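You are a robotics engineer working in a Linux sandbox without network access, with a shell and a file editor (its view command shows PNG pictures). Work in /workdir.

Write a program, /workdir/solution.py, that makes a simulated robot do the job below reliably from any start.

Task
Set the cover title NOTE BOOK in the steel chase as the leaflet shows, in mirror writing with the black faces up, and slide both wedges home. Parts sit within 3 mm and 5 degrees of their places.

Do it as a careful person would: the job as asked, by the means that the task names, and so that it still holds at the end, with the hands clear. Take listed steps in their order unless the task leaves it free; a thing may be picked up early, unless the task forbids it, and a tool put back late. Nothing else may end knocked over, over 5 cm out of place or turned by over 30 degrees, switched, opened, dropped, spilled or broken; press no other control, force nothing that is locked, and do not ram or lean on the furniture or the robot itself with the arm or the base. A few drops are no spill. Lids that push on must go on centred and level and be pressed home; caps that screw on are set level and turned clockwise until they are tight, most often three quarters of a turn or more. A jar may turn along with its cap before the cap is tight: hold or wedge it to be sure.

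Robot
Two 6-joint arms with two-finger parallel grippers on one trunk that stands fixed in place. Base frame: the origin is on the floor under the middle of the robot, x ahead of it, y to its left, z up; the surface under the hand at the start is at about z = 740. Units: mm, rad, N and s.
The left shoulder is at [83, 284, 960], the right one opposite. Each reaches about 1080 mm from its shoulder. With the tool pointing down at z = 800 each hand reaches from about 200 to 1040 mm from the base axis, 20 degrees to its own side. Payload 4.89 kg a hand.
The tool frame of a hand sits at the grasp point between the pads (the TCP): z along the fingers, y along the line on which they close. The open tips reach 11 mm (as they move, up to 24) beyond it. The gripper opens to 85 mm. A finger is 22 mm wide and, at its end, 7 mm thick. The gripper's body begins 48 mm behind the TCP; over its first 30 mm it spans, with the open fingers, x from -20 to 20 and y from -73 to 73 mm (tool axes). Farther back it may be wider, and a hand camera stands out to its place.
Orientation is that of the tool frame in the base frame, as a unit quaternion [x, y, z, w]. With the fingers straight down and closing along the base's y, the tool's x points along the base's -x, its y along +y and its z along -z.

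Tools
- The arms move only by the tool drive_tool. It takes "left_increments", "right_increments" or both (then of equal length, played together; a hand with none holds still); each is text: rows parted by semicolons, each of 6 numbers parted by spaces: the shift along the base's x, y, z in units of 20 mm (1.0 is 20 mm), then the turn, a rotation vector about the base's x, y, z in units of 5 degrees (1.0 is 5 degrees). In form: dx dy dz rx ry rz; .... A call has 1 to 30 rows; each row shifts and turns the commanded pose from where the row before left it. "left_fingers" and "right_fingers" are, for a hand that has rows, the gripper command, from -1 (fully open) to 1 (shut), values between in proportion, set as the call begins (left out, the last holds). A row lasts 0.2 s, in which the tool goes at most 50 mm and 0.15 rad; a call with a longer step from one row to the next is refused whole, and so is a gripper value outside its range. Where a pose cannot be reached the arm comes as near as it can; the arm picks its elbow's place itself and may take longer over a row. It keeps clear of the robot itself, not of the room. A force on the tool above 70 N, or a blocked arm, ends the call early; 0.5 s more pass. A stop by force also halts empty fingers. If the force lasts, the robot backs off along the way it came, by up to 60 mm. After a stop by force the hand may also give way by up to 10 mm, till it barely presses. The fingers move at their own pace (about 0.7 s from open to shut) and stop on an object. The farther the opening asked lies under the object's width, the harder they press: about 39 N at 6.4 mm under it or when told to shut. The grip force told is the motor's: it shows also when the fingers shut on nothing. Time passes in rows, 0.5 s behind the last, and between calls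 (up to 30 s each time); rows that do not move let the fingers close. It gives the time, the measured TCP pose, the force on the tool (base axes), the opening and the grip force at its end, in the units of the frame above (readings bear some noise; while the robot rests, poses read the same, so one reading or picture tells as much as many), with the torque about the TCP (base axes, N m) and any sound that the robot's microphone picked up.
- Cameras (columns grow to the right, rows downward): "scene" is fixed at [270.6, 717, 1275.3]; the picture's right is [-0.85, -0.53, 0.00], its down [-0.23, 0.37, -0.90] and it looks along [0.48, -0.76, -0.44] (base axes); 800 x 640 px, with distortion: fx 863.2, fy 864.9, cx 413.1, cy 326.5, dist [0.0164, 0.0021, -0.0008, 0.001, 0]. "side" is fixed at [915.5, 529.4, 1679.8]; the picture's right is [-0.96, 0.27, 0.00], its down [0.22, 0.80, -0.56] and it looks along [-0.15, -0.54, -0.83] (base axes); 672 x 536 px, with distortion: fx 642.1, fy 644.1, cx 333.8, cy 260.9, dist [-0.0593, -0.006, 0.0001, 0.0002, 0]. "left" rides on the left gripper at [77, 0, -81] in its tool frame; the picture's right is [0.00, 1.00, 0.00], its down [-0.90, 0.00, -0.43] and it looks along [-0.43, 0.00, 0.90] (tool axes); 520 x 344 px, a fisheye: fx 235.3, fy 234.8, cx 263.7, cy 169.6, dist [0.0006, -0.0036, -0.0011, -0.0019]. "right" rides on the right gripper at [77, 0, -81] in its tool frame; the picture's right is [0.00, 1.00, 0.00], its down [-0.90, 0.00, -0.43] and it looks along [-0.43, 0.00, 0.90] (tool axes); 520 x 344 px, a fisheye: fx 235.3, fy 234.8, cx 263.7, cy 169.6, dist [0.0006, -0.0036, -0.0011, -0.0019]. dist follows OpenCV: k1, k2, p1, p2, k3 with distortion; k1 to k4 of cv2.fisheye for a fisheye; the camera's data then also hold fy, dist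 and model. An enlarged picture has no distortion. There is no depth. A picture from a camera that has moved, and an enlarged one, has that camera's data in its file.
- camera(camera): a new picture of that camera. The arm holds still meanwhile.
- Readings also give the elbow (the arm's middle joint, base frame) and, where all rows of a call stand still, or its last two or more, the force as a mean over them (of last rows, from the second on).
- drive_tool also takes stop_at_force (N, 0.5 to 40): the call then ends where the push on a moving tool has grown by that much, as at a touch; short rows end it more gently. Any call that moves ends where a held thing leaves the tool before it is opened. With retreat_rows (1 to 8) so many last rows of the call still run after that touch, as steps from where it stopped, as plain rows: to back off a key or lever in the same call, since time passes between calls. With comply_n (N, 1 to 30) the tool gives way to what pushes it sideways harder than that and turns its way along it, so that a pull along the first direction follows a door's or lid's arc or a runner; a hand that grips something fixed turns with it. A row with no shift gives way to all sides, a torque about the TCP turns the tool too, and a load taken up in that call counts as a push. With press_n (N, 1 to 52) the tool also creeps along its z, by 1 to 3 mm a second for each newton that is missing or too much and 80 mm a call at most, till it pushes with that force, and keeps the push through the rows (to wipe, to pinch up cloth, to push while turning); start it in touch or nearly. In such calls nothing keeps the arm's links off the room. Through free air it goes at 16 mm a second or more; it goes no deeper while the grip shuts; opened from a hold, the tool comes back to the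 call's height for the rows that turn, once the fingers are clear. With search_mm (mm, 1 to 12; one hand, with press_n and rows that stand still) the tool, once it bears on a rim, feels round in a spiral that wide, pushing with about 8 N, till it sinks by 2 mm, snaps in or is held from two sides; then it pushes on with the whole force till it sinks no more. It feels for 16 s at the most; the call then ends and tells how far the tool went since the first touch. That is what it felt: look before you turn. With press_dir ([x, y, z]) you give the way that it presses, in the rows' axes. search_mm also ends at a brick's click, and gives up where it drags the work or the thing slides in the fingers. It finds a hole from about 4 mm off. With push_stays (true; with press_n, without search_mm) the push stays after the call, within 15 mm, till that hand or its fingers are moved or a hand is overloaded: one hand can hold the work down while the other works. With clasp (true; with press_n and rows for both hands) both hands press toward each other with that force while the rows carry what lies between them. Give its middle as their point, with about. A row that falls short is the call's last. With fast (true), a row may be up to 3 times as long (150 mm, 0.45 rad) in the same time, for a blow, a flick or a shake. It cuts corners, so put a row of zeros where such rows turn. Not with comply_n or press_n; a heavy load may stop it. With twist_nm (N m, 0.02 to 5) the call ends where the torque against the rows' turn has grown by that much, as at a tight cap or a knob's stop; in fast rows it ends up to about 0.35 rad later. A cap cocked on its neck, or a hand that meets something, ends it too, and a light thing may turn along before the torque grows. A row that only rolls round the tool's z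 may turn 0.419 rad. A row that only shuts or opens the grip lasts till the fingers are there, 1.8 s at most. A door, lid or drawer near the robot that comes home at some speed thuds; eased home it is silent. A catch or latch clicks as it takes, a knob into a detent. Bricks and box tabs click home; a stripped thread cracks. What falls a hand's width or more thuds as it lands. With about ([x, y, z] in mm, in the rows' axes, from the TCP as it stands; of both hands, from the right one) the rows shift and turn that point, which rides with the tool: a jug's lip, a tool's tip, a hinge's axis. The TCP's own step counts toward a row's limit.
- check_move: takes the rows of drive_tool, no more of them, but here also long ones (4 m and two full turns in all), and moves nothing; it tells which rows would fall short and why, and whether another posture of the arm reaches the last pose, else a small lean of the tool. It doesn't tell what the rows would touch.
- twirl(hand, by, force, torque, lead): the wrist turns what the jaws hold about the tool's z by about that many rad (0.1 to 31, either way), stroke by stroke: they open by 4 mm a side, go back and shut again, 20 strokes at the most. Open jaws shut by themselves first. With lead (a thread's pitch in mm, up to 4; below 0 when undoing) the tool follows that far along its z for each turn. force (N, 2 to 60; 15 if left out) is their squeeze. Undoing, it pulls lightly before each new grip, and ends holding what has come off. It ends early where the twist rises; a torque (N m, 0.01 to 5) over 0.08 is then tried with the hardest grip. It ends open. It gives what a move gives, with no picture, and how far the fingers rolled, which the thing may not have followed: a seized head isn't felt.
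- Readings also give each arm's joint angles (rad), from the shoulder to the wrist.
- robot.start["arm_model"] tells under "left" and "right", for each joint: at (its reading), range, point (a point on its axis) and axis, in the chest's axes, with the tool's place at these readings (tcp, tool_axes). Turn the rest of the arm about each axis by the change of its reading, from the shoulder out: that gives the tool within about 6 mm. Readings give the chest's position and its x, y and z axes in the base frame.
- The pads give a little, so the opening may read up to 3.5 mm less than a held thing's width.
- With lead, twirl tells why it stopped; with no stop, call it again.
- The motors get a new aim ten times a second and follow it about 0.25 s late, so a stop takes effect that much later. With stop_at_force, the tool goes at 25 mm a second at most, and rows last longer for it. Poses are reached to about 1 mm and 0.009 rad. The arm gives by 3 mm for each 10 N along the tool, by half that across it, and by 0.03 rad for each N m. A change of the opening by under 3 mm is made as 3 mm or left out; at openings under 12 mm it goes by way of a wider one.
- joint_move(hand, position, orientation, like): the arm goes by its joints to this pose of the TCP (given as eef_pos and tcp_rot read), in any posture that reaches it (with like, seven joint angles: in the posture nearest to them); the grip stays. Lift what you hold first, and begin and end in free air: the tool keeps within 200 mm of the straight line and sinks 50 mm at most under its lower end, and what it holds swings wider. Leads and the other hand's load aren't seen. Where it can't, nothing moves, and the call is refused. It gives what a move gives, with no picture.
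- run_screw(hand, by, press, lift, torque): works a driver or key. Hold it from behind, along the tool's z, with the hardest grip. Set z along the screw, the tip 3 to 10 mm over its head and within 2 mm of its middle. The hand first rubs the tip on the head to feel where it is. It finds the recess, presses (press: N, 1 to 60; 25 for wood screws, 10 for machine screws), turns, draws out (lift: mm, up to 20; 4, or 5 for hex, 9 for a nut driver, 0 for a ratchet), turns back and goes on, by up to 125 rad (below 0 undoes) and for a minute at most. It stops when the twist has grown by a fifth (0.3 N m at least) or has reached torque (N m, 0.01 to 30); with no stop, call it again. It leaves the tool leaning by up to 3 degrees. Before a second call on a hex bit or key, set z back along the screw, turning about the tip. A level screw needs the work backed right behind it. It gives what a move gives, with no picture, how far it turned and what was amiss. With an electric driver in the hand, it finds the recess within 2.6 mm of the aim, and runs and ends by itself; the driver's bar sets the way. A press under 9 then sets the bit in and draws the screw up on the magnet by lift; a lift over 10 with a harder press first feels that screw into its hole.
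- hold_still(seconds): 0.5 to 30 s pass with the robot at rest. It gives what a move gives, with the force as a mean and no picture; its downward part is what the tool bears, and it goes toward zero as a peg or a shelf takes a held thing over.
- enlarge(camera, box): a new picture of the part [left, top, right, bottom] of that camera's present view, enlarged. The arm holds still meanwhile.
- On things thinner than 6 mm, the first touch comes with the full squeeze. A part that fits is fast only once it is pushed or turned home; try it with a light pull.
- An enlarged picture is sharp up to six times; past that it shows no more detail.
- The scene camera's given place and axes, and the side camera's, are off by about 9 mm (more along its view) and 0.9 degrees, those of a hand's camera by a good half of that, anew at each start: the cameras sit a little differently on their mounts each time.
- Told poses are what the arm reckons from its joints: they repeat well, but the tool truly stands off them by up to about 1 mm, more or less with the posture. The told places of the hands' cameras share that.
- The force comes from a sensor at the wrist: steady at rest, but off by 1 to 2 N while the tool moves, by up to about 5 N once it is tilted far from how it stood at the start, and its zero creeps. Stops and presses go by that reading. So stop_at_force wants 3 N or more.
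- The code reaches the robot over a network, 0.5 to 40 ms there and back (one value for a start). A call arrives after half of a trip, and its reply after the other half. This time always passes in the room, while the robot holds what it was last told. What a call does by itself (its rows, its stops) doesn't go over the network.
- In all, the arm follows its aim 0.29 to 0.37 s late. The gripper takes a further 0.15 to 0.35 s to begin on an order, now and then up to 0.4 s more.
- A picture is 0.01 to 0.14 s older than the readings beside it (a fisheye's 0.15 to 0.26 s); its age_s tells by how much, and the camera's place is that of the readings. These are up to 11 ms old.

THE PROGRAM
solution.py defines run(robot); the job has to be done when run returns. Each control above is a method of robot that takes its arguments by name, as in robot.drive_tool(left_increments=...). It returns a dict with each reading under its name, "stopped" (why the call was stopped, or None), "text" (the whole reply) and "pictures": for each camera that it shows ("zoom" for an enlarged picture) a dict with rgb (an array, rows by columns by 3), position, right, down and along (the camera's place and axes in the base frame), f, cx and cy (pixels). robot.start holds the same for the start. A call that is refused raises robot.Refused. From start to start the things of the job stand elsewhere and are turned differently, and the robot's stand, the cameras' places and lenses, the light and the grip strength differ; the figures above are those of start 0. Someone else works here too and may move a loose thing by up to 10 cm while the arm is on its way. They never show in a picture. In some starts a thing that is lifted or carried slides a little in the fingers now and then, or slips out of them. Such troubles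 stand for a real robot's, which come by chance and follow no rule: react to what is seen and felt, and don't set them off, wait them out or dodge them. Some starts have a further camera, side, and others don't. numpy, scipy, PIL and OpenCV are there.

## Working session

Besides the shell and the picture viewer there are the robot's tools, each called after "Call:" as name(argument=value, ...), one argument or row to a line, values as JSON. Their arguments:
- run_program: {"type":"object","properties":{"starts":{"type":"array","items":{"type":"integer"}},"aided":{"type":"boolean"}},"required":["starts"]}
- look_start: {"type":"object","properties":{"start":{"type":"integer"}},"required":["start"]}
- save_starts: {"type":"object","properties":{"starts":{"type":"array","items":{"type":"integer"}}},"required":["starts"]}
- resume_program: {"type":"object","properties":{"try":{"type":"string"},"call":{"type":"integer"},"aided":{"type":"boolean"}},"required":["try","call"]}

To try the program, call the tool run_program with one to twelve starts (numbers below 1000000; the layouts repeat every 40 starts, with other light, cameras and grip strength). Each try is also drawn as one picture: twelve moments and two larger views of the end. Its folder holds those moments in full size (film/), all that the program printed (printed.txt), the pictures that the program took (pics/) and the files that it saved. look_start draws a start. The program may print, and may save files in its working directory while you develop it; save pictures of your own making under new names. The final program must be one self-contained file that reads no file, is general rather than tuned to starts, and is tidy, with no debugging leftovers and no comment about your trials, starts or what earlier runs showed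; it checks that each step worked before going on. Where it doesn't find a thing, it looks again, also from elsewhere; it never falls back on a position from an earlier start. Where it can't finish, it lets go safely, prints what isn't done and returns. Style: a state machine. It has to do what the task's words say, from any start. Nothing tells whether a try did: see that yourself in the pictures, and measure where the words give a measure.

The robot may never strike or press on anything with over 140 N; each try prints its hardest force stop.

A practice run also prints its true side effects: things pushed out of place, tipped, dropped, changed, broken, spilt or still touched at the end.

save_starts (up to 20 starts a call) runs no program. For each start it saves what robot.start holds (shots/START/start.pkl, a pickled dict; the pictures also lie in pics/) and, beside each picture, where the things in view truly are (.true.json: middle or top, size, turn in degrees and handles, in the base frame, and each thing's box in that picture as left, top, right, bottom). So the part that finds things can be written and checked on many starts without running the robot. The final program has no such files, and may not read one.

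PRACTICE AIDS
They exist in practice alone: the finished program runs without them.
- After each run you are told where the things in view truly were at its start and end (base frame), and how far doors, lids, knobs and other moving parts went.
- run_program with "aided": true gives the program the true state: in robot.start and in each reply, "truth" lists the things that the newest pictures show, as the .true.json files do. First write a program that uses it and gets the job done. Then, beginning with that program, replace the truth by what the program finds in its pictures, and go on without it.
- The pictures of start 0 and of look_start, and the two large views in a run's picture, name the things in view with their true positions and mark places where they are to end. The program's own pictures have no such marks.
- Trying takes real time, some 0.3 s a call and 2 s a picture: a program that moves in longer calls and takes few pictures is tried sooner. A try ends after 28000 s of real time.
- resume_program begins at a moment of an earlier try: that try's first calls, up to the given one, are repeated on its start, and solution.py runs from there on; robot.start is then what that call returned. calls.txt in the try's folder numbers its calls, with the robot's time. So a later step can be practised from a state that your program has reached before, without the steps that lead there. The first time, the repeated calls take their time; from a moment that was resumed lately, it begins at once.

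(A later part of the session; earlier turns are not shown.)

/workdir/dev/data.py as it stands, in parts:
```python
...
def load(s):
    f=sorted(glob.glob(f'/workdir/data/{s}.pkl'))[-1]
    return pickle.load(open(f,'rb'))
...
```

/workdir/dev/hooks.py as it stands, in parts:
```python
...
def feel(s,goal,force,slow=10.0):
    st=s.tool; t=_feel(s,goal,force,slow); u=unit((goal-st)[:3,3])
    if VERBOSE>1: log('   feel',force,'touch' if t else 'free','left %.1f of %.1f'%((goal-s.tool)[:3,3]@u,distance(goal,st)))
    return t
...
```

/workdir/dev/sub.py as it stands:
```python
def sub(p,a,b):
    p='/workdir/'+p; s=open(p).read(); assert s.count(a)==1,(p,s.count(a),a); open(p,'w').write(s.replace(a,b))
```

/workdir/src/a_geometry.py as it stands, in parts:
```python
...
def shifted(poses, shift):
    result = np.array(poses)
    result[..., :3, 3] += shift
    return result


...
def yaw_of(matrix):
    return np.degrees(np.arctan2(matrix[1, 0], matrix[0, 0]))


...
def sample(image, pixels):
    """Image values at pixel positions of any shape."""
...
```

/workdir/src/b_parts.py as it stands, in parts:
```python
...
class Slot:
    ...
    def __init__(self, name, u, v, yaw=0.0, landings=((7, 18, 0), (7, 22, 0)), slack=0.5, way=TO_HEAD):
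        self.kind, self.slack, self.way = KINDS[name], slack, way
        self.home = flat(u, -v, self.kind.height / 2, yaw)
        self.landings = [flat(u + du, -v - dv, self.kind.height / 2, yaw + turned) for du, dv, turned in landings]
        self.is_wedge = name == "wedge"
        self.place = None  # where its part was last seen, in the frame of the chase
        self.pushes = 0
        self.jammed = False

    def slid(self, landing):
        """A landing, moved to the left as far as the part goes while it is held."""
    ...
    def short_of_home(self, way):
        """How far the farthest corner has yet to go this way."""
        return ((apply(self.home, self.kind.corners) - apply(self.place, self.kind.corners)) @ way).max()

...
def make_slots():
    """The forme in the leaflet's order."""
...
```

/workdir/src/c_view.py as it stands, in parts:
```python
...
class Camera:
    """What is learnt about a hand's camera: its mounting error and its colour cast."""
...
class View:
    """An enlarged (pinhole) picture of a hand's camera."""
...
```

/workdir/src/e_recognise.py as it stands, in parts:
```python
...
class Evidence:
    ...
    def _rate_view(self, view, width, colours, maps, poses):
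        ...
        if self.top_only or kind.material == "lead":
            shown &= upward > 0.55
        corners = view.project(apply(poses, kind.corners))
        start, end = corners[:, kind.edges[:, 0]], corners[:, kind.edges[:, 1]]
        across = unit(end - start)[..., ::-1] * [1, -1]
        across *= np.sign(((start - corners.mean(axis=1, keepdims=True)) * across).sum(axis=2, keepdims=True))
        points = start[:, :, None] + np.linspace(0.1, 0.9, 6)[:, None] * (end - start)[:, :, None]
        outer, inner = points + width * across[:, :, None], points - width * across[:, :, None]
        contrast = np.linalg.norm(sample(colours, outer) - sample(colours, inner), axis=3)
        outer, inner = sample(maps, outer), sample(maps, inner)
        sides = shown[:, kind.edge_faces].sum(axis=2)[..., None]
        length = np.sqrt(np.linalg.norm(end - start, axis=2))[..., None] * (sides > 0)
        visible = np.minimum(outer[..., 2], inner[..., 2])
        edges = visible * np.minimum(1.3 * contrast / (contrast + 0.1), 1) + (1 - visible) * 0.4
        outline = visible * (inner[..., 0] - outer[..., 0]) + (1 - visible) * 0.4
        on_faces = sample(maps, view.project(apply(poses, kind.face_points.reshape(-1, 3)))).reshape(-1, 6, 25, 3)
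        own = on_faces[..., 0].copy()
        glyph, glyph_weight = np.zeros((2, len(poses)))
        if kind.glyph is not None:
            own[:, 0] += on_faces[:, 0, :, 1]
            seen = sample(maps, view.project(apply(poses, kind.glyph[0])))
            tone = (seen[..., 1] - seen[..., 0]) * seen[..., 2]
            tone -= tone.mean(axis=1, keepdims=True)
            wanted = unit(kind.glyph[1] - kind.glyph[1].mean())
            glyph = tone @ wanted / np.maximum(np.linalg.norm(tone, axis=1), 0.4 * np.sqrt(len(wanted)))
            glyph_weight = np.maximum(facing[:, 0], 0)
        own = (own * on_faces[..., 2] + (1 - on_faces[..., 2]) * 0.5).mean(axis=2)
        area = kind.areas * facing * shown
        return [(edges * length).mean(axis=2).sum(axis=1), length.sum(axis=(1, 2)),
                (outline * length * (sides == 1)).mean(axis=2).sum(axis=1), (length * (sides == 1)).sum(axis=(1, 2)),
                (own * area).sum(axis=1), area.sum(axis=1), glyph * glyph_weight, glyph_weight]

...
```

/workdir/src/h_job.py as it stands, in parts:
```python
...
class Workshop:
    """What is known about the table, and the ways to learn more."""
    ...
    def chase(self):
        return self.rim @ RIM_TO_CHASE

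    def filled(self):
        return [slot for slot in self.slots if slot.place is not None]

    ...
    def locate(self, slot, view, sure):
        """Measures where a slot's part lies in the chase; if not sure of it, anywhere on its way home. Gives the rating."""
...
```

```bash
cd /workdir; tail -n +291 src/h_job.py; cat dev/hooks.py dev/build.py dev/sub.py
```

```text
        if by_left is None or distance(by_left, rim) > 4 or distance(rim, self.rim) > 40:
            raise Trouble("the views of the chase do not agree")
        self.rim, self.level, self.calibrated = rim, floor - FLOOR, True

    def likeliest(self):
        """The loose part to deal with next: one that is in the way in the chase, or the best for the slot."""
        kind = self.slot.kind
        usable = [part for part in self.loose if part.failures < 4]
        strays = [part for part in usable if self.in_chase(part.middle)]

        def rank(part):
            doubt = 0 if part.kind is kind else 1 if part.kind is None else 2
            misfit = abs(np.log(part.area / (1.4 * kind.size[0] * kind.size[1])))
            return doubt + part.failures, round(2 * misfit), not part.moved, np.linalg.norm(part.middle - self.rim[:3, 3])

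        fitting = [part for part in usable if part.material == kind.material and (part.kind is kind or not part.sure())]
        return min(strays or fitting, key=rank, default=None)

    def choose(self):
        self.slot = next((slot for slot in self.slots if slot.place is None), None)
        if self.slot is None:
            return self.finish
        self.part = self.likeliest()
        return self.survey if self.part is None else self.inspect

    def inspect(self):
        if not self.identify(self.part):
            self.part.failures += 1
            return self.search
        return self.plan if self.likeliest() is self.part else self.choose

    def search(self):
        """Looks around the place where the part in question was last known to be."""
        middle = np.append(self.part.middle[:2], self.level + 12)
        self.arm_for(middle)
        if self.part.failures > 1 and self.part in self.loose:
            self.loose.remove(self.part)
        views = []
        for _ in range(2):
            views.append(self.view_of(middle, 170, 280, views, slant=15))
        self.take_stock(views)
        return self.choose

    def plan(self):
        """Decides which hand takes the part how: straight into the chase, or to a free spot, turning it over."""
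        part, slot, kind = self.part, self.slot, self.part.kind
        terrain = self.terrain(without=part)
        picks = {side: ways_to_pick(arm, terrain, part, grips_of(kind)) for side, arm in self.arms.items()}
        options = []
        if kind is slot.kind:
            landings = ways_to_land(self.arms["right"], terrain, self.chase, slot, picks["right"][0])
            options += [(merit + 0.3 + part.moved, "right", index, None) for index, merit, _, _ in landings]
        onto, steps = turnovers(kind)
        now, spots = kind.face_down(part.place), self.resting_spots(terrain, part)
        for face, side in itertools.product([now] + onto[now], picks):
            if spots and len(picks[side][0]) and (face == now or steps[face] < steps[now]):
                rest = way_to_rest(self.arms[side], terrain, kind, face, picks[side][0], spots)
                if rest is not None:
                    merit = picks[side][0].merits[rest[0]] + 0.3 * (side == "right") + 2.0 * (face != now)
                    options.append((merit, side, rest[0], face))
        if not options:
            return self.make_room
        _, side, index, self.face = max(options, key=lambda option: option[0])
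        self.grip, self.opening = picks[side][0][[index]], picks[side][1][index]
        self.use(side)
        return self.pick

    def make_room(self):
        """No grip gets at the part: its nearest neighbour is measured and moved away."""
        part = self.part
        part.failures += 1
        gaps = {other: min(-depth_inside(other.outline, corner) for corner in part.outline)
                for other in self.loose if other is not part and other.failures < 3}
        self.part = min(gaps, key=gaps.get, default=None)
        if self.part is None or gaps[self.part] > 40:
            return self.choose
        unknown = self.part.kind is None
        return self.plan if self.identify(self.part) and not unknown else self.choose

    def pick(self):
        """Takes the part, and checks by the opening that it is the right thing, held the right way."""
        arm, part, width = self.arm, self.part, self.grip.widths[0]
        tool = part.place @ self.grip.tools[0]
        out = way_out(tool)
        tips = apply(tool, hand_points(width, self.opening))[:, 2].min()
        rise = max(part.outline[:, 2].max(), self.level + 23) + 14 - tips
        above = arm.drawn_in(shifted(tool, out * rise / out[2]))
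        self.travel(above, self.opening)
        arm.feel(tool, 6, slow=3)
        if distance(arm.tool, tool) > 4:
            arm.move(above)
            raise Trouble("the fingers met something on the way to the part")
        arm.fingers(0)
        if not -4.5 < arm.opening - width < 2.5:
            arm.fingers(max(self.opening, arm.opening + 6))
            arm.move(above)
            raise Trouble("the fingers did not close on the part")
        slip = apply(inverse(tool), arm.tool[:3, 3]) * [1, 0, 1]
        self.hold(self.grip.tools[0] @ pose(slip))
        arm.width, part.moved = arm.opening, True
        rise = self.level + CARRY_HEIGHT - part.kind.lowest(part.place)
        arm.move(shifted(arm.tool, 18 * out), arm.drawn_in(shifted(tool, 18 * out + UP * (rise - 18 * out[2]))), step=15)
        return self.carry

    def hold(self, tool_on_part):
        self.grip.tools[0] = tool_on_part
        self.arm.load = apply(inverse(tool_on_part), self.part.kind.solid)

    def aim(self):
        """Finds the goal for the part as it is held, and gives the tool's pose over it."""
        arm, kind, terrain = self.arm, self.part.kind, self.terrain(without=self.part)
        if self.face is None:
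            landing = max(ways_to_land(arm, terrain, self.chase, self.slot, self.grip), key=lambda w: w[1], default=None)
            if landing is None:
                self.face = kind.face_down(self.part.place)
            else:
                self.goal = landing[2:]
        if self.face is not None:
            spots = self.resting_spots(terrain, self.part)
            rests = (way_to_rest(arm, terrain, kind, face, self.grip, spots)
                     for face in (self.face, kind.face_down(self.part.place)))
            rest = next(filter(None, rests), None)
            self.goal = (self.part.place if rest is None else rest[1]), None
        rise = self.level + CARRY_HEIGHT - kind.lowest(self.goal[0])
        return shifted(self.goal[0] @ self.grip.tools[0], rise * UP), terrain

    def carry(self):
        """Brings the part over its goal, and looks how it sits in the fingers and where the chase is."""
        arm, kind = self.arm, self.part.kind
        above, terrain = self.aim()
        for attempt in range(3):
            self.travel(above, terrain=terrain)
            place = arm.tool @ inverse(self.grip.tools[0])
            view = arm.look(apply(arm.tool, [30, 0, 15]), 100)
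            evidence = Evidence(kind, [view], place[:3, 3], held=True)
            near, rating = evidence.climb(place, (1.5, 0.5, 1.5, 0, 60 / kind.size.max(), 1), arm.tool[:3, :3])
            far, far_rating = evidence.climb(place, (12, 0.5, 9, 0, 14, 1), arm.tool[:3, :3], first=2500)
            if far_rating > max(rating + 0.08, GOOD_RATING):
                self.hold(inverse(far) @ arm.tool)
            elif rating > GOOD_RATING and kind.size.max() > 70:
                self.hold(inverse(near) @ arm.tool)
            if self.face is None and not attempt and not rim_stays(view, self.rim):
                self.find_chase()
            above, terrain = self.aim()
            if distance(above, arm.tool) < 15 and angle_between(above, arm.tool) < 15:
                arm.move(above)
                return self.lower
        raise Trouble("the part does not come to rest over its goal")

    def lower(self):
        """Sets the part down by touch and lets go; in the chase it is first slid up to its left neighbour."""
        arm, part, slot = self.arm, self.part, self.slot
        above, tool = arm.tool, self.goal[0] @ self.grip.tools[0]
        touched = arm.feel(shifted(tool, -9 * UP), 4, slow=13)
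        if not touched or arm.tool[2, 3] - tool[2, 3] > 7:
            arm.move(above)
            raise Trouble("the part did not land where it should")
        if self.face is None and slot.slack is not None:
            left, down = self.chase[:3, :3] @ TO_LEFT, arm.tool[2, 3]
            arm.move(shifted(arm.tool, 1.8 * UP))
            touched = arm.feel(shifted(arm.tool, left * (distance(*self.goal) + 3)), 5, slow=20)
            arm.move(shifted(arm.tool, -left * slot.slack + UP * (down + 0.3 - arm.tool[2, 3])))
        place = laid_flat(part.kind, arm.tool @ inverse(self.grip.tools[0]), 45)
        place[2, 3] = self.goal[0][2, 3]
        arm.fingers(self.grip.widths[0] + (RELEASE if self.face is None else 10))
        part.lies(part.kind, place)
        tips = apply(arm.tool, hand_points(arm.opening, arm.opening))[:, 2].min()
        rise = max(part.outline[:, 2].max(), self.level + 30) + 12 - tips
        arm.move(arm.drawn_in(shifted(arm.tool, rise * UP)), step=12)
        if self.face is not None:
            return self.choose
        self.loose.remove(part)
        slot.place = part.kind.nearest_twin(inverse(self.chase) @ place, slot.home)
        self.shove = slot, slot.way
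        return self.push

    def push(self):
        """Pushes a part in the chase until it meets resistance."""
        arm, (slot, way) = self.use("right"), self.shove
        slot.pushes += 1
        plan = way_to_push(arm, self.terrain(without=slot), self.chase, slot, way)
        if plan is None:
            return self.check
        start, end, all_the_way = plan
        direction = self.chase[:3, :3] @ way
        rise = UP * (self.chase[2, 3] + 36 + tip_reach(0) - start[2, 3])
        self.travel(shifted(start, rise), 0)
        arm.feel(start, 5, slow=3)
        if distance(arm.tool, start) < 2.5:
            beyond = (8 if slot.is_wedge else 3) * all_the_way
            slot.jammed = arm.feel(shifted(end, direction * beyond), 9 if slot.is_wedge else 6, slow=beyond + 10)
        back = shifted(arm.tool, -direction * min(2, distance(arm.tool, start)))
        arm.move(back, shifted(back, rise), step=12)
        return self.check

    def check(self):
        """Measures the forme, and has gaps closed."""
        self.use("right")
        views, rim = [], None
        while rim is None:
            if len(views) == 3:
                raise Trouble("the chase cannot be measured")
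            if views:
                self.find_chase()
            views.append(self.view_of(apply(self.chase, [80, -60, 15]), 125, 240, views, slant=15))
            rim = fit_rim(views[-1:], self.rim, (5, 2))
        self.rim, view = rim, views[-1]
        for slot in self.filled():
            if self.locate(slot, view, sure=slot is not self.shove[0]) < 0.4:
                middle = (self.chase @ slot.place)[:3, 3]
                self.part = Part(slot.kind.material, apply(self.chase @ slot.place, slot.kind.solid), middle, 500)
                slot.place = None
                return self.search
        for slot in self.filled()[::-1]:
            for way in [slot.way] if slot.is_wedge else [TO_HEAD, TO_LEFT]:
                short = not slot.jammed if slot.is_wedge else slot.short_of_home(way) > 1.3
                if short and slot.pushes < 4 and way_to_push(self.arm, self.terrain(without=slot), self.chase, slot, way):
                    self.shove = slot, way
                    return self.push
        return self.choose

    def recover(self):
        """After a trouble: a part that is still held goes to a free spot; else the hand rises and looks around."""
        arm = self.arm
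        self.troubles += 1
        if self.troubles > 25:
            return self.give_up
        if self.site is None or not self.calibrated:
            return self.survey
        if self.part is not None:
            self.part.failures += 1
        rise = max(self.level + 90 - arm.tool[2, 3], 0)
        arm.drive(arm.through([arm.drawn_in(shifted(arm.tool, rise * UP))], 12))
        if arm.load is not None:
            self.face = self.part.kind.face_down(self.part.place)
            return self.carry
        if self.part not in self.loose:
            return self.check if self.shove else self.survey
        if arm.width is not None and arm.opening < 2:
            self.part.middle = arm.tool[:3, 3]
            self.loose.remove(self.part)
        return self.search

    def give_up(self):
        """Sets down what is still held."""
        arm = self.arm
        if arm.load is not None:
            arm.feel(shifted(arm.tool, UP * (self.level - 20 - apply(arm.tool, arm.load)[:, 2].min())), 4)
            arm.fingers(arm.opening + 10)
            arm.drive(arm.through([arm.drawn_in(shifted(arm.tool, 70 * UP))], 12))
        return self.finish

    def finish(self):
        """Takes the hand away and tells what is not done."""
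        undone = [slot.kind.name for slot in self.slots if slot.place is None or not slot.sits_well()]
        undone += ["wedge not tight" for slot in self.filled() if slot.is_wedge and not slot.jammed]
        print("Not done: " + ", ".join(undone) if undone else "The forme is set and locked.")
        self.travel(PARKED[self.arm.side], WIDEST)
        return None


def run(robot):
    job = Job(robot)
    state = job.begin
    for _ in range(900):
        try:
            state = state()
        except (Trouble, robot.Refused):
            state = None if state == job.finish else job.finish if state == job.give_up else job.recover
        if state is None:
            return
    job.give_up()()
# ======== development hooks ========
import pickle, time, traceback, base64, copy, os
RESUME=None; STOP_AFTER=99; VERBOSE=1; KEEP=False
class Spy:
    def __init__(s,robot): s.r=robot; s.start=robot.start; s.Refused=robot.Refused; s.n=0; s.truth={}; s.pics=0; s.t=0; s.last=[]
    def __getattr__(s,name):
        def call(**kw):
            s.n+=1
            r=getattr(s.r,name)(**kw)
            s.t=r.get('time',s.t)
            if name=='enlarge': s.pics+=1; s.last=r.get('truth') or []
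            if r.get('stopped') and 'as much as was asked' not in r['stopped']: log('   STOP',r['stopped'][:150])
            return r
        return call
SPY=None; JOB=None
def log(*a):
    with open('log.txt','a') as f: print('[%d]'%SPY.n,*a,file=f)
def f1(v): return np.array2string(np.array(v,float).round(1),separator=' ').replace('  ',' ')
def truth_near(p,mat=None):
    T=[t for t in SPY.last if 'chase' not in t['name']]
    return min(T,key=lambda t:np.linalg.norm(np.array(t['centre'])-p),default=None)
def vs_truth(kind,P):
    c=apply(P,[0,0,1.0*(kind.glyph is not None)]); t=truth_near(c)
    if t is None or kind.name=='wedge': return ''
    return '| T %s d%s yaw%+.1f tilt %d'%(t['name'].split()[-1],f1(c-t['centre']),(yaw_of(P)-t['yaw']+90)%180-90,t['tilt'])
def keep(name,obj):
    if KEEP: pickle.dump(obj,open('%03d_%s.pkl'%(SPY.n,name),'wb'))
def bare(v):
    return dict(v.__dict__,cache={},camera=dict(v.camera.__dict__))
def draw(name,v,items):
    img=np.clip(v.rgb*1.2,0,255).astype(np.uint8)
    for kind,P in items:
        c=v.project(apply(P,kind.corners))
        for i,j in kind.edges:
            if j<4 or len(items)==1: cv2.line(img,tuple(np.round(c[i]*8).astype(int)),tuple(np.round(c[j]*8).astype(int)),(255,0,0) if j<4 else (0,255,255),1,cv2.LINE_AA,3)
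    cv2.imwrite('d%03d_%s.jpg'%(SPY.n,name),img[...,::-1])
_recognise=recognise
def recognise(m,S,levels,expected=None):
    k,P,r=_recognise(m,S,levels,expected)
    log('   rec',len(S),JOB.arm.side[0],k.name,'r%.2f'%r,f1(P[:3,3]),'yaw %.0f face %d tilt %.0f low %.1f'%(yaw_of(P),k.face_down(P),np.degrees(np.arccos(np.clip(P[2,2],-1,1))),k.lowest(P)),vs_truth(k,P))
    draw('rec',S[-1][0],[(k,P)]); keep('rec',(m,[(bare(v),o) for v,o in S],levels,expected and expected[0] and (expected[0].name,expected[1]),SPY.last))
    return k,P,r
_climb=Evidence.climb; _einit=Evidence.__init__
def einit(s,kind,views,middle,**kw):
    _einit(s,kind,views,middle,**kw); s.held=kw.get('held')
def climb(s,place,spread,axes=np.eye(3),first=120):
    P,r=_climb(s,place,spread,axes,first)
    if s.held:
        d=axes.T@(P-place)[:3,3]; a=axes.T@Rotation.from_matrix(P[:3,:3]@place[:3,:3].T).as_rotvec(degrees=True)
        log('   hand r%.2f'%r,f1(d),f1(a),vs_truth(s.kind,P))
        if first>120: draw('hand',s.layers[0][0],[(s.kind,P)]); keep('hand',(s.kind.name,bare(s.layers[0][0]),place,axes,SPY.last))
    return P,r
Evidence.climb=climb; Evidence.__init__=einit
_locate=Workshop.locate
def locate(s,slot,view,sure):
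    if slot is s.filled()[0]: s._rep=[]; keep('check',(bare(view),s.rim,[(i,x.place) for i,x in enumerate(s.slots)],SPY.last))
    r=_locate(s,slot,view,sure)
    d=(slot.place-slot.home)[:2,3]*[1,-1]; y=wrap(yaw_of(slot.place)-yaw_of(slot.home))
    if not sure or r<0.5 or np.abs(d).max()>1.3 or s.slots[-1].place is not None:
        log('   at',slot.kind.name,'r%.2f'%r,f1(d),'%.1fdeg'%y,vs_truth(slot.kind,s.chase@slot.place))
    if slot is s.filled()[-1]: draw('check',view,[(x.kind,s.chase@x.place) for x in s.filled()])
    return r
Workshop.locate=locate
_fit_rim=fit_rim
def fit_rim(views,rim,reaches,calibrate=False,known=False):
    r=_fit_rim(views,rim,reaches,calibrate,known)
    if calibrate:
        e=views[0].camera.error; keep('calib',([bare(v) for v in views],rim))
        log('   calib',None if r is None else (f1(r[:3,3]),round(yaw_of(r),2)),f1(e[:3,3]),f1(Rotation.from_matrix(e[:3,:3]).as_rotvec(degrees=True)),[(t['centre'],t['yaw']) for t in SPY.last if 'chase' in t['name']])
    elif r is None: log('   rim not fitted')
    elif distance(r,rim)>1.2 or angle_between(r,rim)>0.7: log('   rim moved',f1((r-rim)[:2,3]),'%.1f'%angle_between(r,rim))
    return r
fit_rim.__globals__['fit_rim']=fit_rim
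_stays=rim_stays
def rim_stays(v,r):
    x=_stays(v,r)
    if not x: log('   rim does not stay')
    return x
_feel=Arm.feel
def feel(s,goal,force,slow=10.0):
    st=s.tool; t=_feel(s,goal,force,slow); u=unit((goal-st)[:3,3])
    if VERBOSE>1: log('   feel',force,'touch' if t else 'free','left %.1f of %.1f'%((goal-s.tool)[:3,3]@u,distance(goal,st)))
    return t
Arm.feel=feel
def snapshot(job):
    P=lambda p:dict(p.__dict__,kind=p.kind and p.kind.name)
    return dict(level=job.level,site=job.site.__dict__,rim=job.rim,cams={h:a.camera.__dict__ for h,a in job.arms.items()},arm=job.arm.side,
      slots=[(s.place,s.pushes,s.jammed) for s in job.slots],loose=[P(p) for p in job.loose],mount={h:(a.mount,{k:v for k,v in a.lens.items() if k!='rgb'}) for h,a in job.arms.items()})
def restore(job,d):
    job.level,job.rim,job.calibrated,job.surveys=d['level'],d['rim'],True,1
    job.site=Site(**d['site']); job.arm=job.arms[d['arm']]
    for h,a in job.arms.items(): a.camera.__dict__.update(d['cams'][h]); a.mount=d['mount'][h][0]
    for s,v in zip(job.slots,d['slots']): s.place,s.pushes,s.jammed=v
    for p in d['loose']:
        q=Part(None,None,None,None); q.__dict__.update(p); q.kind=KINDS.get(p['kind']); job.loose.append(q)
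def run(robot):
    global SPY,JOB
    SPY=Spy(robot)
    if RESUME:
        d=pickle.loads(base64.b64decode(RESUME))
        SPY.start=dict(robot.start,pictures={h:dict(d['mount'][h][1],rgb=np.zeros((344,520,3))) for h in('left','right')})
    JOB=job=Job(SPY); state=job.begin
    if RESUME: restore(job,d); state=job.choose
    t0=time.time(); c0=time.process_time()
    for _ in range(900):
        name=state.__name__
        if name=='choose':
            pickle.dump(snapshot(job),open('state%03d.pkl'%SPY.n,'wb'))
            if len(job.filled())>=STOP_AFTER: state=job.finish
        try:
            state=state()
            if name=='survey' and job.site: log('survey',f1(job.site.board[[0,2],:2].ravel()),f1(job.site.leaflet),'level %.1f'%job.level,[(p.material[:2],*p.middle[:2].astype(int).tolist(),int(p.area)) for p in job.loose])
            if name=='choose' and job.slot: log('CHOOSE',job.slots.index(job.slot),job.slot.kind.name,job.part and f1(job.part.middle))
            if name=='plan' and state==job.pick:
                T=job.part.place@job.grip.tools[0]
                log('   plan',job.arm.side,'face',job.face,'merit %.2f w %.1f open %.0f lean %.0f'%(job.grip.merits[0],job.grip.widths[0],job.opening,lean_of(T)),'tip',f1(apply(job.grip.tools[0],[0,0,tip_reach(job.grip.widths[0])])))
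            if name=='pick': log('   picked %.1f'%job.arm.width)
            if name=='lower' and job.face is not None: log('   rested',f1(job.part.middle))
            if name in('search','make_room','give_up','push'): log('  ',name,*((job.shove[0].kind.name,'v' if job.shove[1][1] else 'u',job.shove[0].jammed) if name=='push' else ()))
        except (Trouble,robot.Refused) as e:
            log('TROUBLE in',name,':',e)
            state=None if state==job.finish else job.finish if state==job.give_up else job.recover
        if state is None: break
    log('END calls',SPY.n,'pics',SPY.pics,'sim',SPY.t,'real %.0f cpu %.0f'%(time.time()-t0,time.process_time()-c0),'troubles',job.troubles)
import glob,sys
src="\n\n".join(open(f).read() for f in sorted(glob.glob('/workdir/src/*.py')))
if 'final' not in sys.argv:
    src+="\n\n"+open('/workdir/dev/hooks.py').read()
    for a in sys.argv[1:]:
        if '=' in a: src+="\n"+a+"\n"
        if a.endswith('.pkl'):
            import base64; src+="\nRESUME=%r\n"%base64.b64encode(open(a,'rb').read())
open('/workdir/solution.py','w').write(src); compile(src,'solution.py','exec')
def sub(p,a,b):
    p='/workdir/'+p; s=open(p).read(); assert s.count(a)==1,(p,s.count(a),a); open(p,'w').write(s.replace(a,b))
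```

View /workdir/runs/012_start8/film.png

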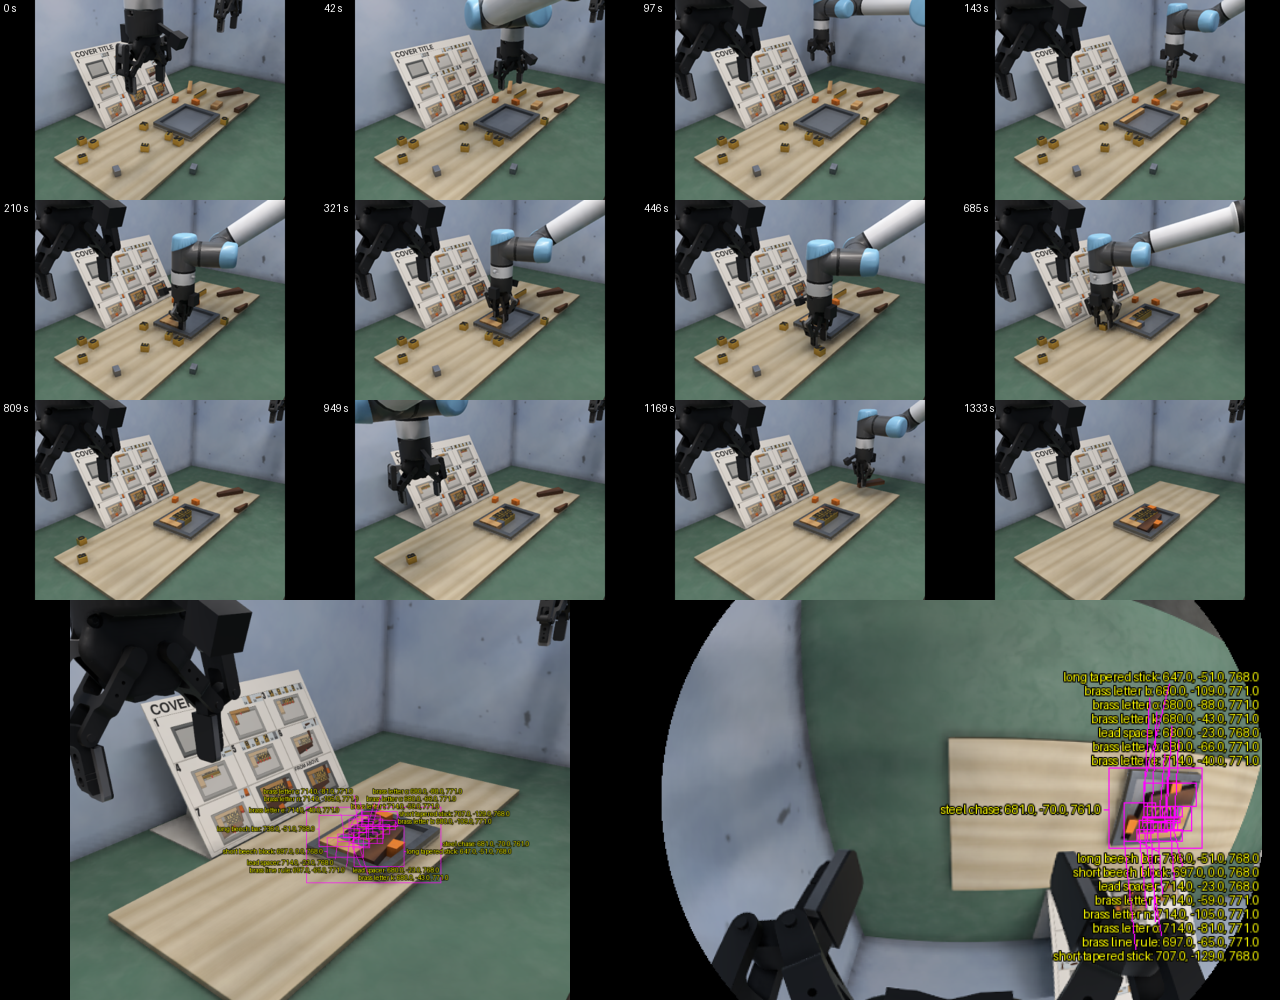

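```bash
cd /workdir; python3 - <<'E'
import cv2,pickle
a=cv2.imread('runs/012_start8/d651_check.jpg')
v=pickle.load(open('runs/012_start8/651_check.pkl','rb'))[0]['rgb'][...,::-1]
import numpy as np
cv2.imwrite('/tmp/a.png',cv2.resize(np.hstack([a,v]),None,fx=1.7,fy=1.7,interpolation=cv2.INTER_CUBIC))
E
ls runs/012_start8 | grep -v -e pkl -e jpg; cat runs/012_start8/printed.txt; ls runs/012_start8/film
```

```text
calls.txt
film
film.png
log.txt
pics
printed.txt
solution.py
Not done: O, O, O
00_0s.png
01_42s.png
02_97s.png
03_143s.png
04_210s.png
05_321s.png
06_446s.png
07_685s.png
08_809s.png
09_949s.png
10_1169s.png
11_1333s.png
```

View /tmp/a.png

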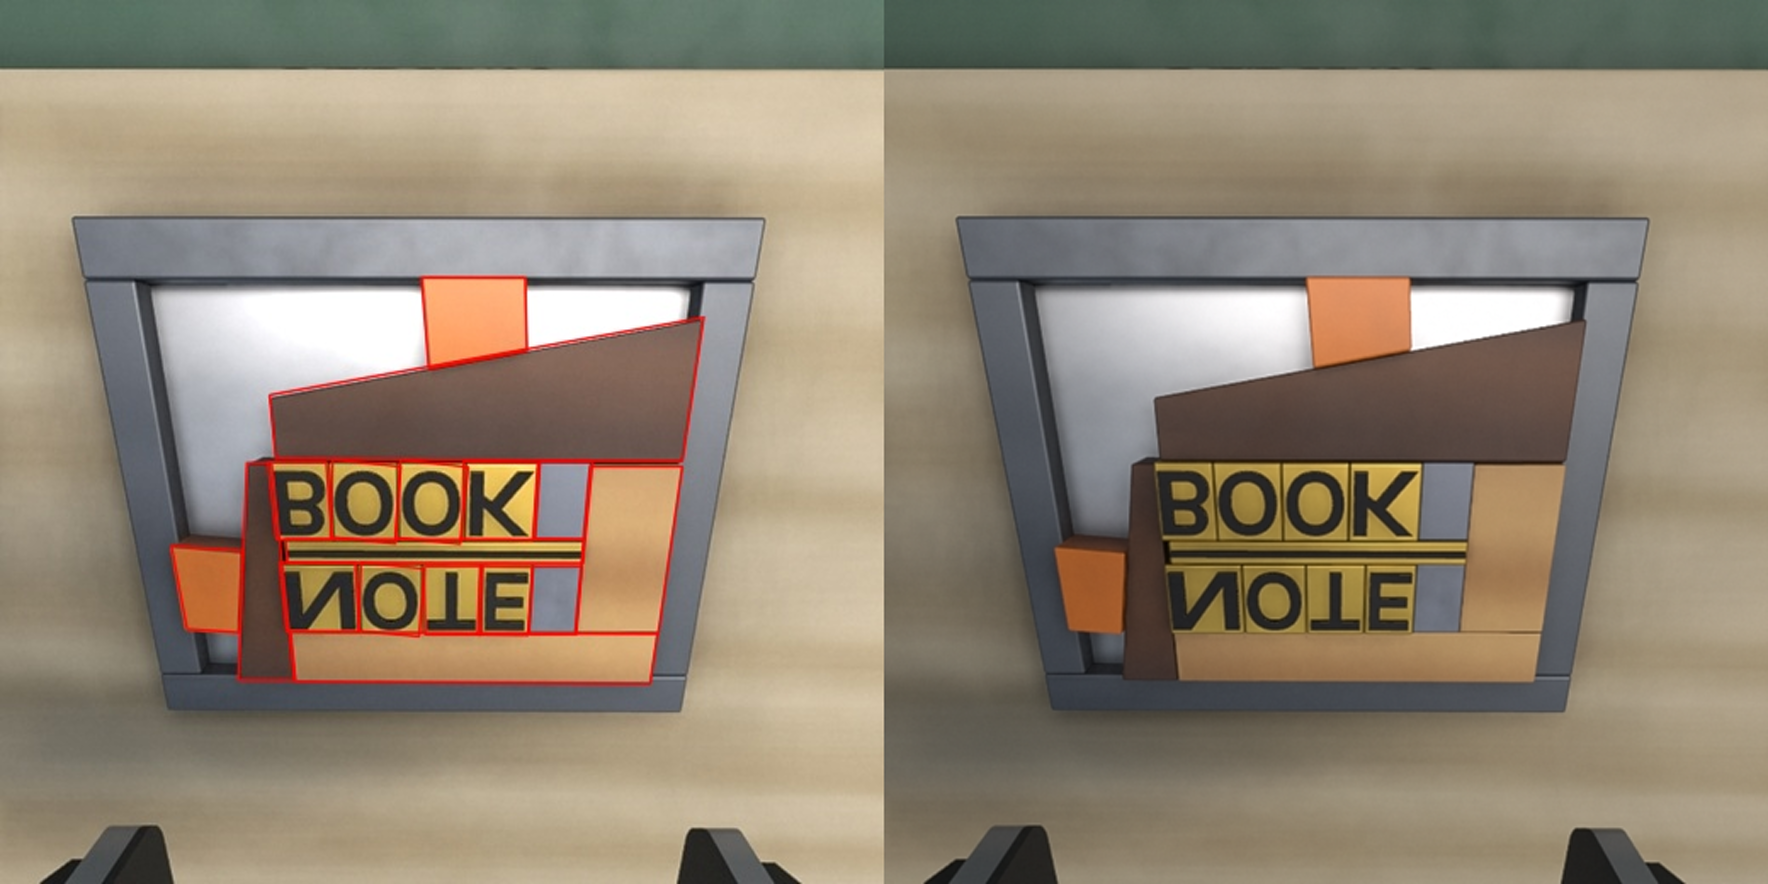

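```bash
cd /workdir; cat > dev/lib.py <<'E'
import glob,pickle,sys,numpy as np
exec("\n\n".join(open(f).read() for f in sorted(glob.glob('/workdir/src/*.py'))))
def unbare(d):
    v=View.__new__(View); v.__dict__.update(d); c=Camera(); c.__dict__.update(d['camera']); v.camera=c; v.cache={}; return v
def f1(v): return np.array2string(np.array(v,float).round(1),separator=' ').replace('  ',' ')
def truth_near(T,p):
    T=[t for t in T if 'chase' not in t['name']]
    return min(T,key=lambda t:np.linalg.norm(np.array(t['centre'])-p),default=None)
def shop():
    w=Workshop.__new__(Workshop); w.slots=make_slots(); w.loose=[]; return w
E
cat > dev/t_check.py <<'E'
exec(open('/workdir/dev/lib.py').read())
import collections
R=collections.defaultdict(list)
for f in sorted(sum([glob.glob(a+'/*_check.pkl') for a in sys.argv[1:]],[])):
    v,rim,places,T=pickle.load(open(f,'rb')); v=unbare(v); w=shop(); w.rim=rim
    for i,p in places: w.slots[i].place=p
    last=w.filled()[-1]
    for s in w.filled():
        r=w.locate(s,v,s is not last); P=w.chase@s.place
        if s.is_wedge or not T: continue
        t=truth_near(T,P[:3,3]); d=w.chase[:3,:3].T@(P[:3,3]-t['centre'])
        R[(w.slots.index(s),s.kind.name)].append((d[0],-d[1],(yaw_of(P)-t['yaw']+90)%180-90,r))
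for k,a in sorted(R.items()):
    a=np.array(a); print(k,len(a),'mean',f1(a[:,:3].mean(0)),'max',f1(np.abs(a[:,:3]).max(0)),'r %.2f..%.2f'%(a[:,3].min(),a[:,3].max()))
E
python3 dev/t_check.py runs/012_start8
python3 - <<'E'
import sys; sys.path.insert(0,'/workdir/dev')
from sub import sub
sub('src/e_recognise.py',"""        contrast = np.linalg.norm(sample(colours, outer) - sample(colours, inner), axis=3)
""","""        on_edge = sample(colours, points)  # a joint between like parts is a dark line, not a step
        contrast = sum(np.linalg.norm(sample(colours, side) - on_edge, axis=3) for side in (outer, inner))
""")
E
python3 dev/t_check.py runs/012_start8
```

```text
(0, 'bar') 29 mean [-0.1 -1. -0.1] max [1. 1.8 0.6] r 0.84..0.98
(1, 'block') 28 mean [-1. -0. -0.] max [1.6 1.5 0.8] r 0.82..0.94
(2, 'spacer') 27 mean [-0.5 -1.1 0.1] max [1.1 2.3 0.7] r 0.80..0.98
(3, 'E') 26 mean [-0.3 -0.6 -0.4] max [0.9 1.5 0.8] r 0.80..0.83
(4, 'T') 25 mean [-1.1 -0.4 -0. ] max [2. 1.6 1.7] r 0.81..0.84
(5, 'O') 24 mean [-0.4 -0.4 -5.4] max [0.9 1.3 6.5] r 0.83..0.86
(6, 'N') 23 mean [0.2 0.5 0.1] max [0.7 1.3 1. ] r 0.84..0.87
(7, 'rule') 22 mean [-0.1 0.5 0.1] max [0.7 0.8 0.3] r 0.58..0.60
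(8, 'spacer') 21 mean [-0.8 0.8 -0.5] max [1.4 1.4 1.4] r 0.82..0.93
(9, 'K') 17 mean [-0.1 -0.3 -0.4] max [0.8 1.2 0.9] r 0.86..0.87
(10, 'O') 16 mean [-0.1 -0.5 -5. ] max [0.5 0.8 5.6] r 0.87..0.88
(11, 'O') 15 mean [-0.3 -0.4 -1.3] max [0.7 0.8 5.8] r 0.86..0.88
(12, 'B') 11 mean [-0.1 -0.3 0.2] max [0.4 1.3 0.4] r 0.81..0.83
(13, 'short stick') 9 mean [-0.6 -0.3 0.1] max [0.9 0.7 0.5] r 0.84..0.89
(14, 'long stick') 5 mean [-0.9 0.3 -0.3] max [1.3 0.5 0.6] r 0.88..0.94
(0, 'bar') 29 mean [-0.1 -0.9 0.2] max [1.1 1.6 0.6] r 0.84..0.98
(1, 'block') 28 mean [-1. -0.3 0. ] max [1.7 1.2 0.9] r 0.83..0.94
(2, 'spacer') 27 mean [-0.5 -1.1 0.1] max [1.1 2.3 0.5] r 0.81..0.98
(3, 'E') 26 mean [-0.3 -0.5 -0.9] max [0.9 1.5 2.6] r 0.81..0.84
(4, 'T') 25 mean [-0.6 -0. -0.1] max [1.2 1.1 1.4] r 0.83..0.86
(5, 'O') 24 mean [-0.4 -0.6 -1.1] max [1. 1.7 3.3] r 0.86..0.88
(6, 'N') 23 mean [-0.1 0.3 -0.1] max [1. 1.2 0.8] r 0.86..0.87
(7, 'rule') 22 mean [-0. -0.  0.2] max [0.6 0.4 0.3] r 0.59..0.61
(8, 'spacer') 21 mean [-0.8 0.8 -0.6] max [1.3 1.3 1.5] r 0.84..0.95
(9, 'K') 17 mean [-0.1 -0.6 -0.3] max [0.7 0.9 1.1] r 0.86..0.87
(10, 'O') 16 mean [-0.2 -0.6 -0.1] max [0.7 1. 0.4] r 0.89..0.90
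(11, 'O') 15 mean [-0.3 -0.6 -0.2] max [1. 1. 2.2] r 0.88..0.90
(12, 'B') 11 mean [-0.2 -0.7 0.1] max [0.5 0.9 0.9] r 0.83..0.85
(13, 'short stick') 9 mean [-0.5 -0.3 0. ] max [0.9 0.7 0.8] r 0.85..0.90
(14, 'long stick') 5 mean [-0.9 0.3 -0.3] max [1.3 0.5 0.7] r 0.89..0.95
```

```bash
cd /workdir; df -h . | tail -1; du -sh runs/012_start8 runs/012_start8/pics runs data shots; python3 - <<'E'
import sys; sys.path.insert(0,'/workdir/dev')
from sub import sub
sub('src/e_recognise.py',"""(contrast + 0.1), 1) + (1 - visible) * 0.4""","""(contrast + 0.1), 1) + (1 - visible) * (0.85 if self.top_only else 0.4)""")
sub('src/e_recognise.py',"""(1 - on_faces[..., 2]) * 0.5).mean""","""(1 - on_faces[..., 2]) * (0.85 if self.top_only else 0.5)).mean""")
E
python3 dev/t_check.py runs/012_start8
```

```text
/dev/vda        252G  2.1G   80G   3% /
136M	runs/012_start8
190M	runs
150M	data
207M	shots
(0, 'bar') 29 mean [-0.1 -0.8 0.1] max [1.1 1.4 0.5] r 0.94..0.98
(1, 'block') 28 mean [-0.8 -0.3 -0.1] max [1.3 1.1 0.3] r 0.91..0.95
(2, 'spacer') 27 mean [-0.3 -0.6 -0.1] max [1.1 1.7 0.4] r 0.93..0.98
(3, 'E') 26 mean [-0.3 -0.5 -0.9] max [0.9 1.5 2.6] r 0.81..0.84
(4, 'T') 25 mean [-0.6 -0. -0.1] max [1.2 1.1 1.4] r 0.83..0.86
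(5, 'O') 24 mean [-0.4 -0.6 -1.1] max [1. 1.7 3.3] r 0.86..0.88
(6, 'N') 23 mean [-0.1 0.3 -0.1] max [1. 1.2 0.8] r 0.86..0.87
(7, 'rule') 22 mean [-0. -0.  0.2] max [0.6 0.4 0.3] r 0.59..0.61
(8, 'spacer') 21 mean [-0.5 0.2 -0.4] max [1.2 1.1 1.1] r 0.92..0.97
(9, 'K') 17 mean [-0.1 -0.6 -0.3] max [0.7 0.9 1.1] r 0.86..0.87
(10, 'O') 16 mean [-0.2 -0.6 -0.1] max [0.7 1. 0.4] r 0.89..0.90
(11, 'O') 15 mean [-0.3 -0.6 -0.2] max [1. 1. 2.2] r 0.88..0.90
(12, 'B') 11 mean [-0.2 -0.7 0.1] max [0.5 0.9 0.9] r 0.83..0.85
(13, 'short stick') 9 mean [-0.8 -0.2 -0.3] max [1.2 0.6 0.7] r 0.94..0.96
(14, 'long stick') 5 mean [-0.8 0.1 -0.2] max [1.2 0.3 0.7] r 0.96..0.98
```

```bash
cd /workdir; python3 - <<'E'
import sys; sys.path.insert(0,'/workdir/dev')
from sub import sub
sub('src/b_parts.py',"""        self.pushes = 0
        self.jammed = False
""","""        self.pushes = 0
        self.stops = []    # the ways in which a push has brought it to a stop
        self.jammed = False
""")
sub('src/h_job.py',"""            slot.jammed = arm.feel(shifted(end, direction * beyond), 9 if slot.is_wedge else 6, slow=beyond + 10)
""","""            slot.jammed = arm.feel(shifted(end, direction * beyond), 9 if slot.is_wedge else 6, slow=beyond + 10)
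            slot.stops += [tuple(way)] * slot.jammed
""")
sub('src/h_job.py',"""slot.short_of_home(way) > 1.3
                if short and slot.pushes < 4 and""","""slot.short_of_home(way) > 1.4 + 0.7 * slot.stops.count(tuple(way))
                if short and slot.pushes < 6 and""")
sub('dev/hooks.py',"slots=[(s.place,s.pushes,s.jammed) for","slots=[(s.place,s.pushes,s.jammed,s.stops) for")
sub('dev/hooks.py',"s.place,s.pushes,s.jammed=v","s.place,s.pushes,s.jammed,s.stops=(*v,[])[:4]")
E
python3 dev/build.py VERBOSE=2 KEEP=True
```

```text
(no output)
```

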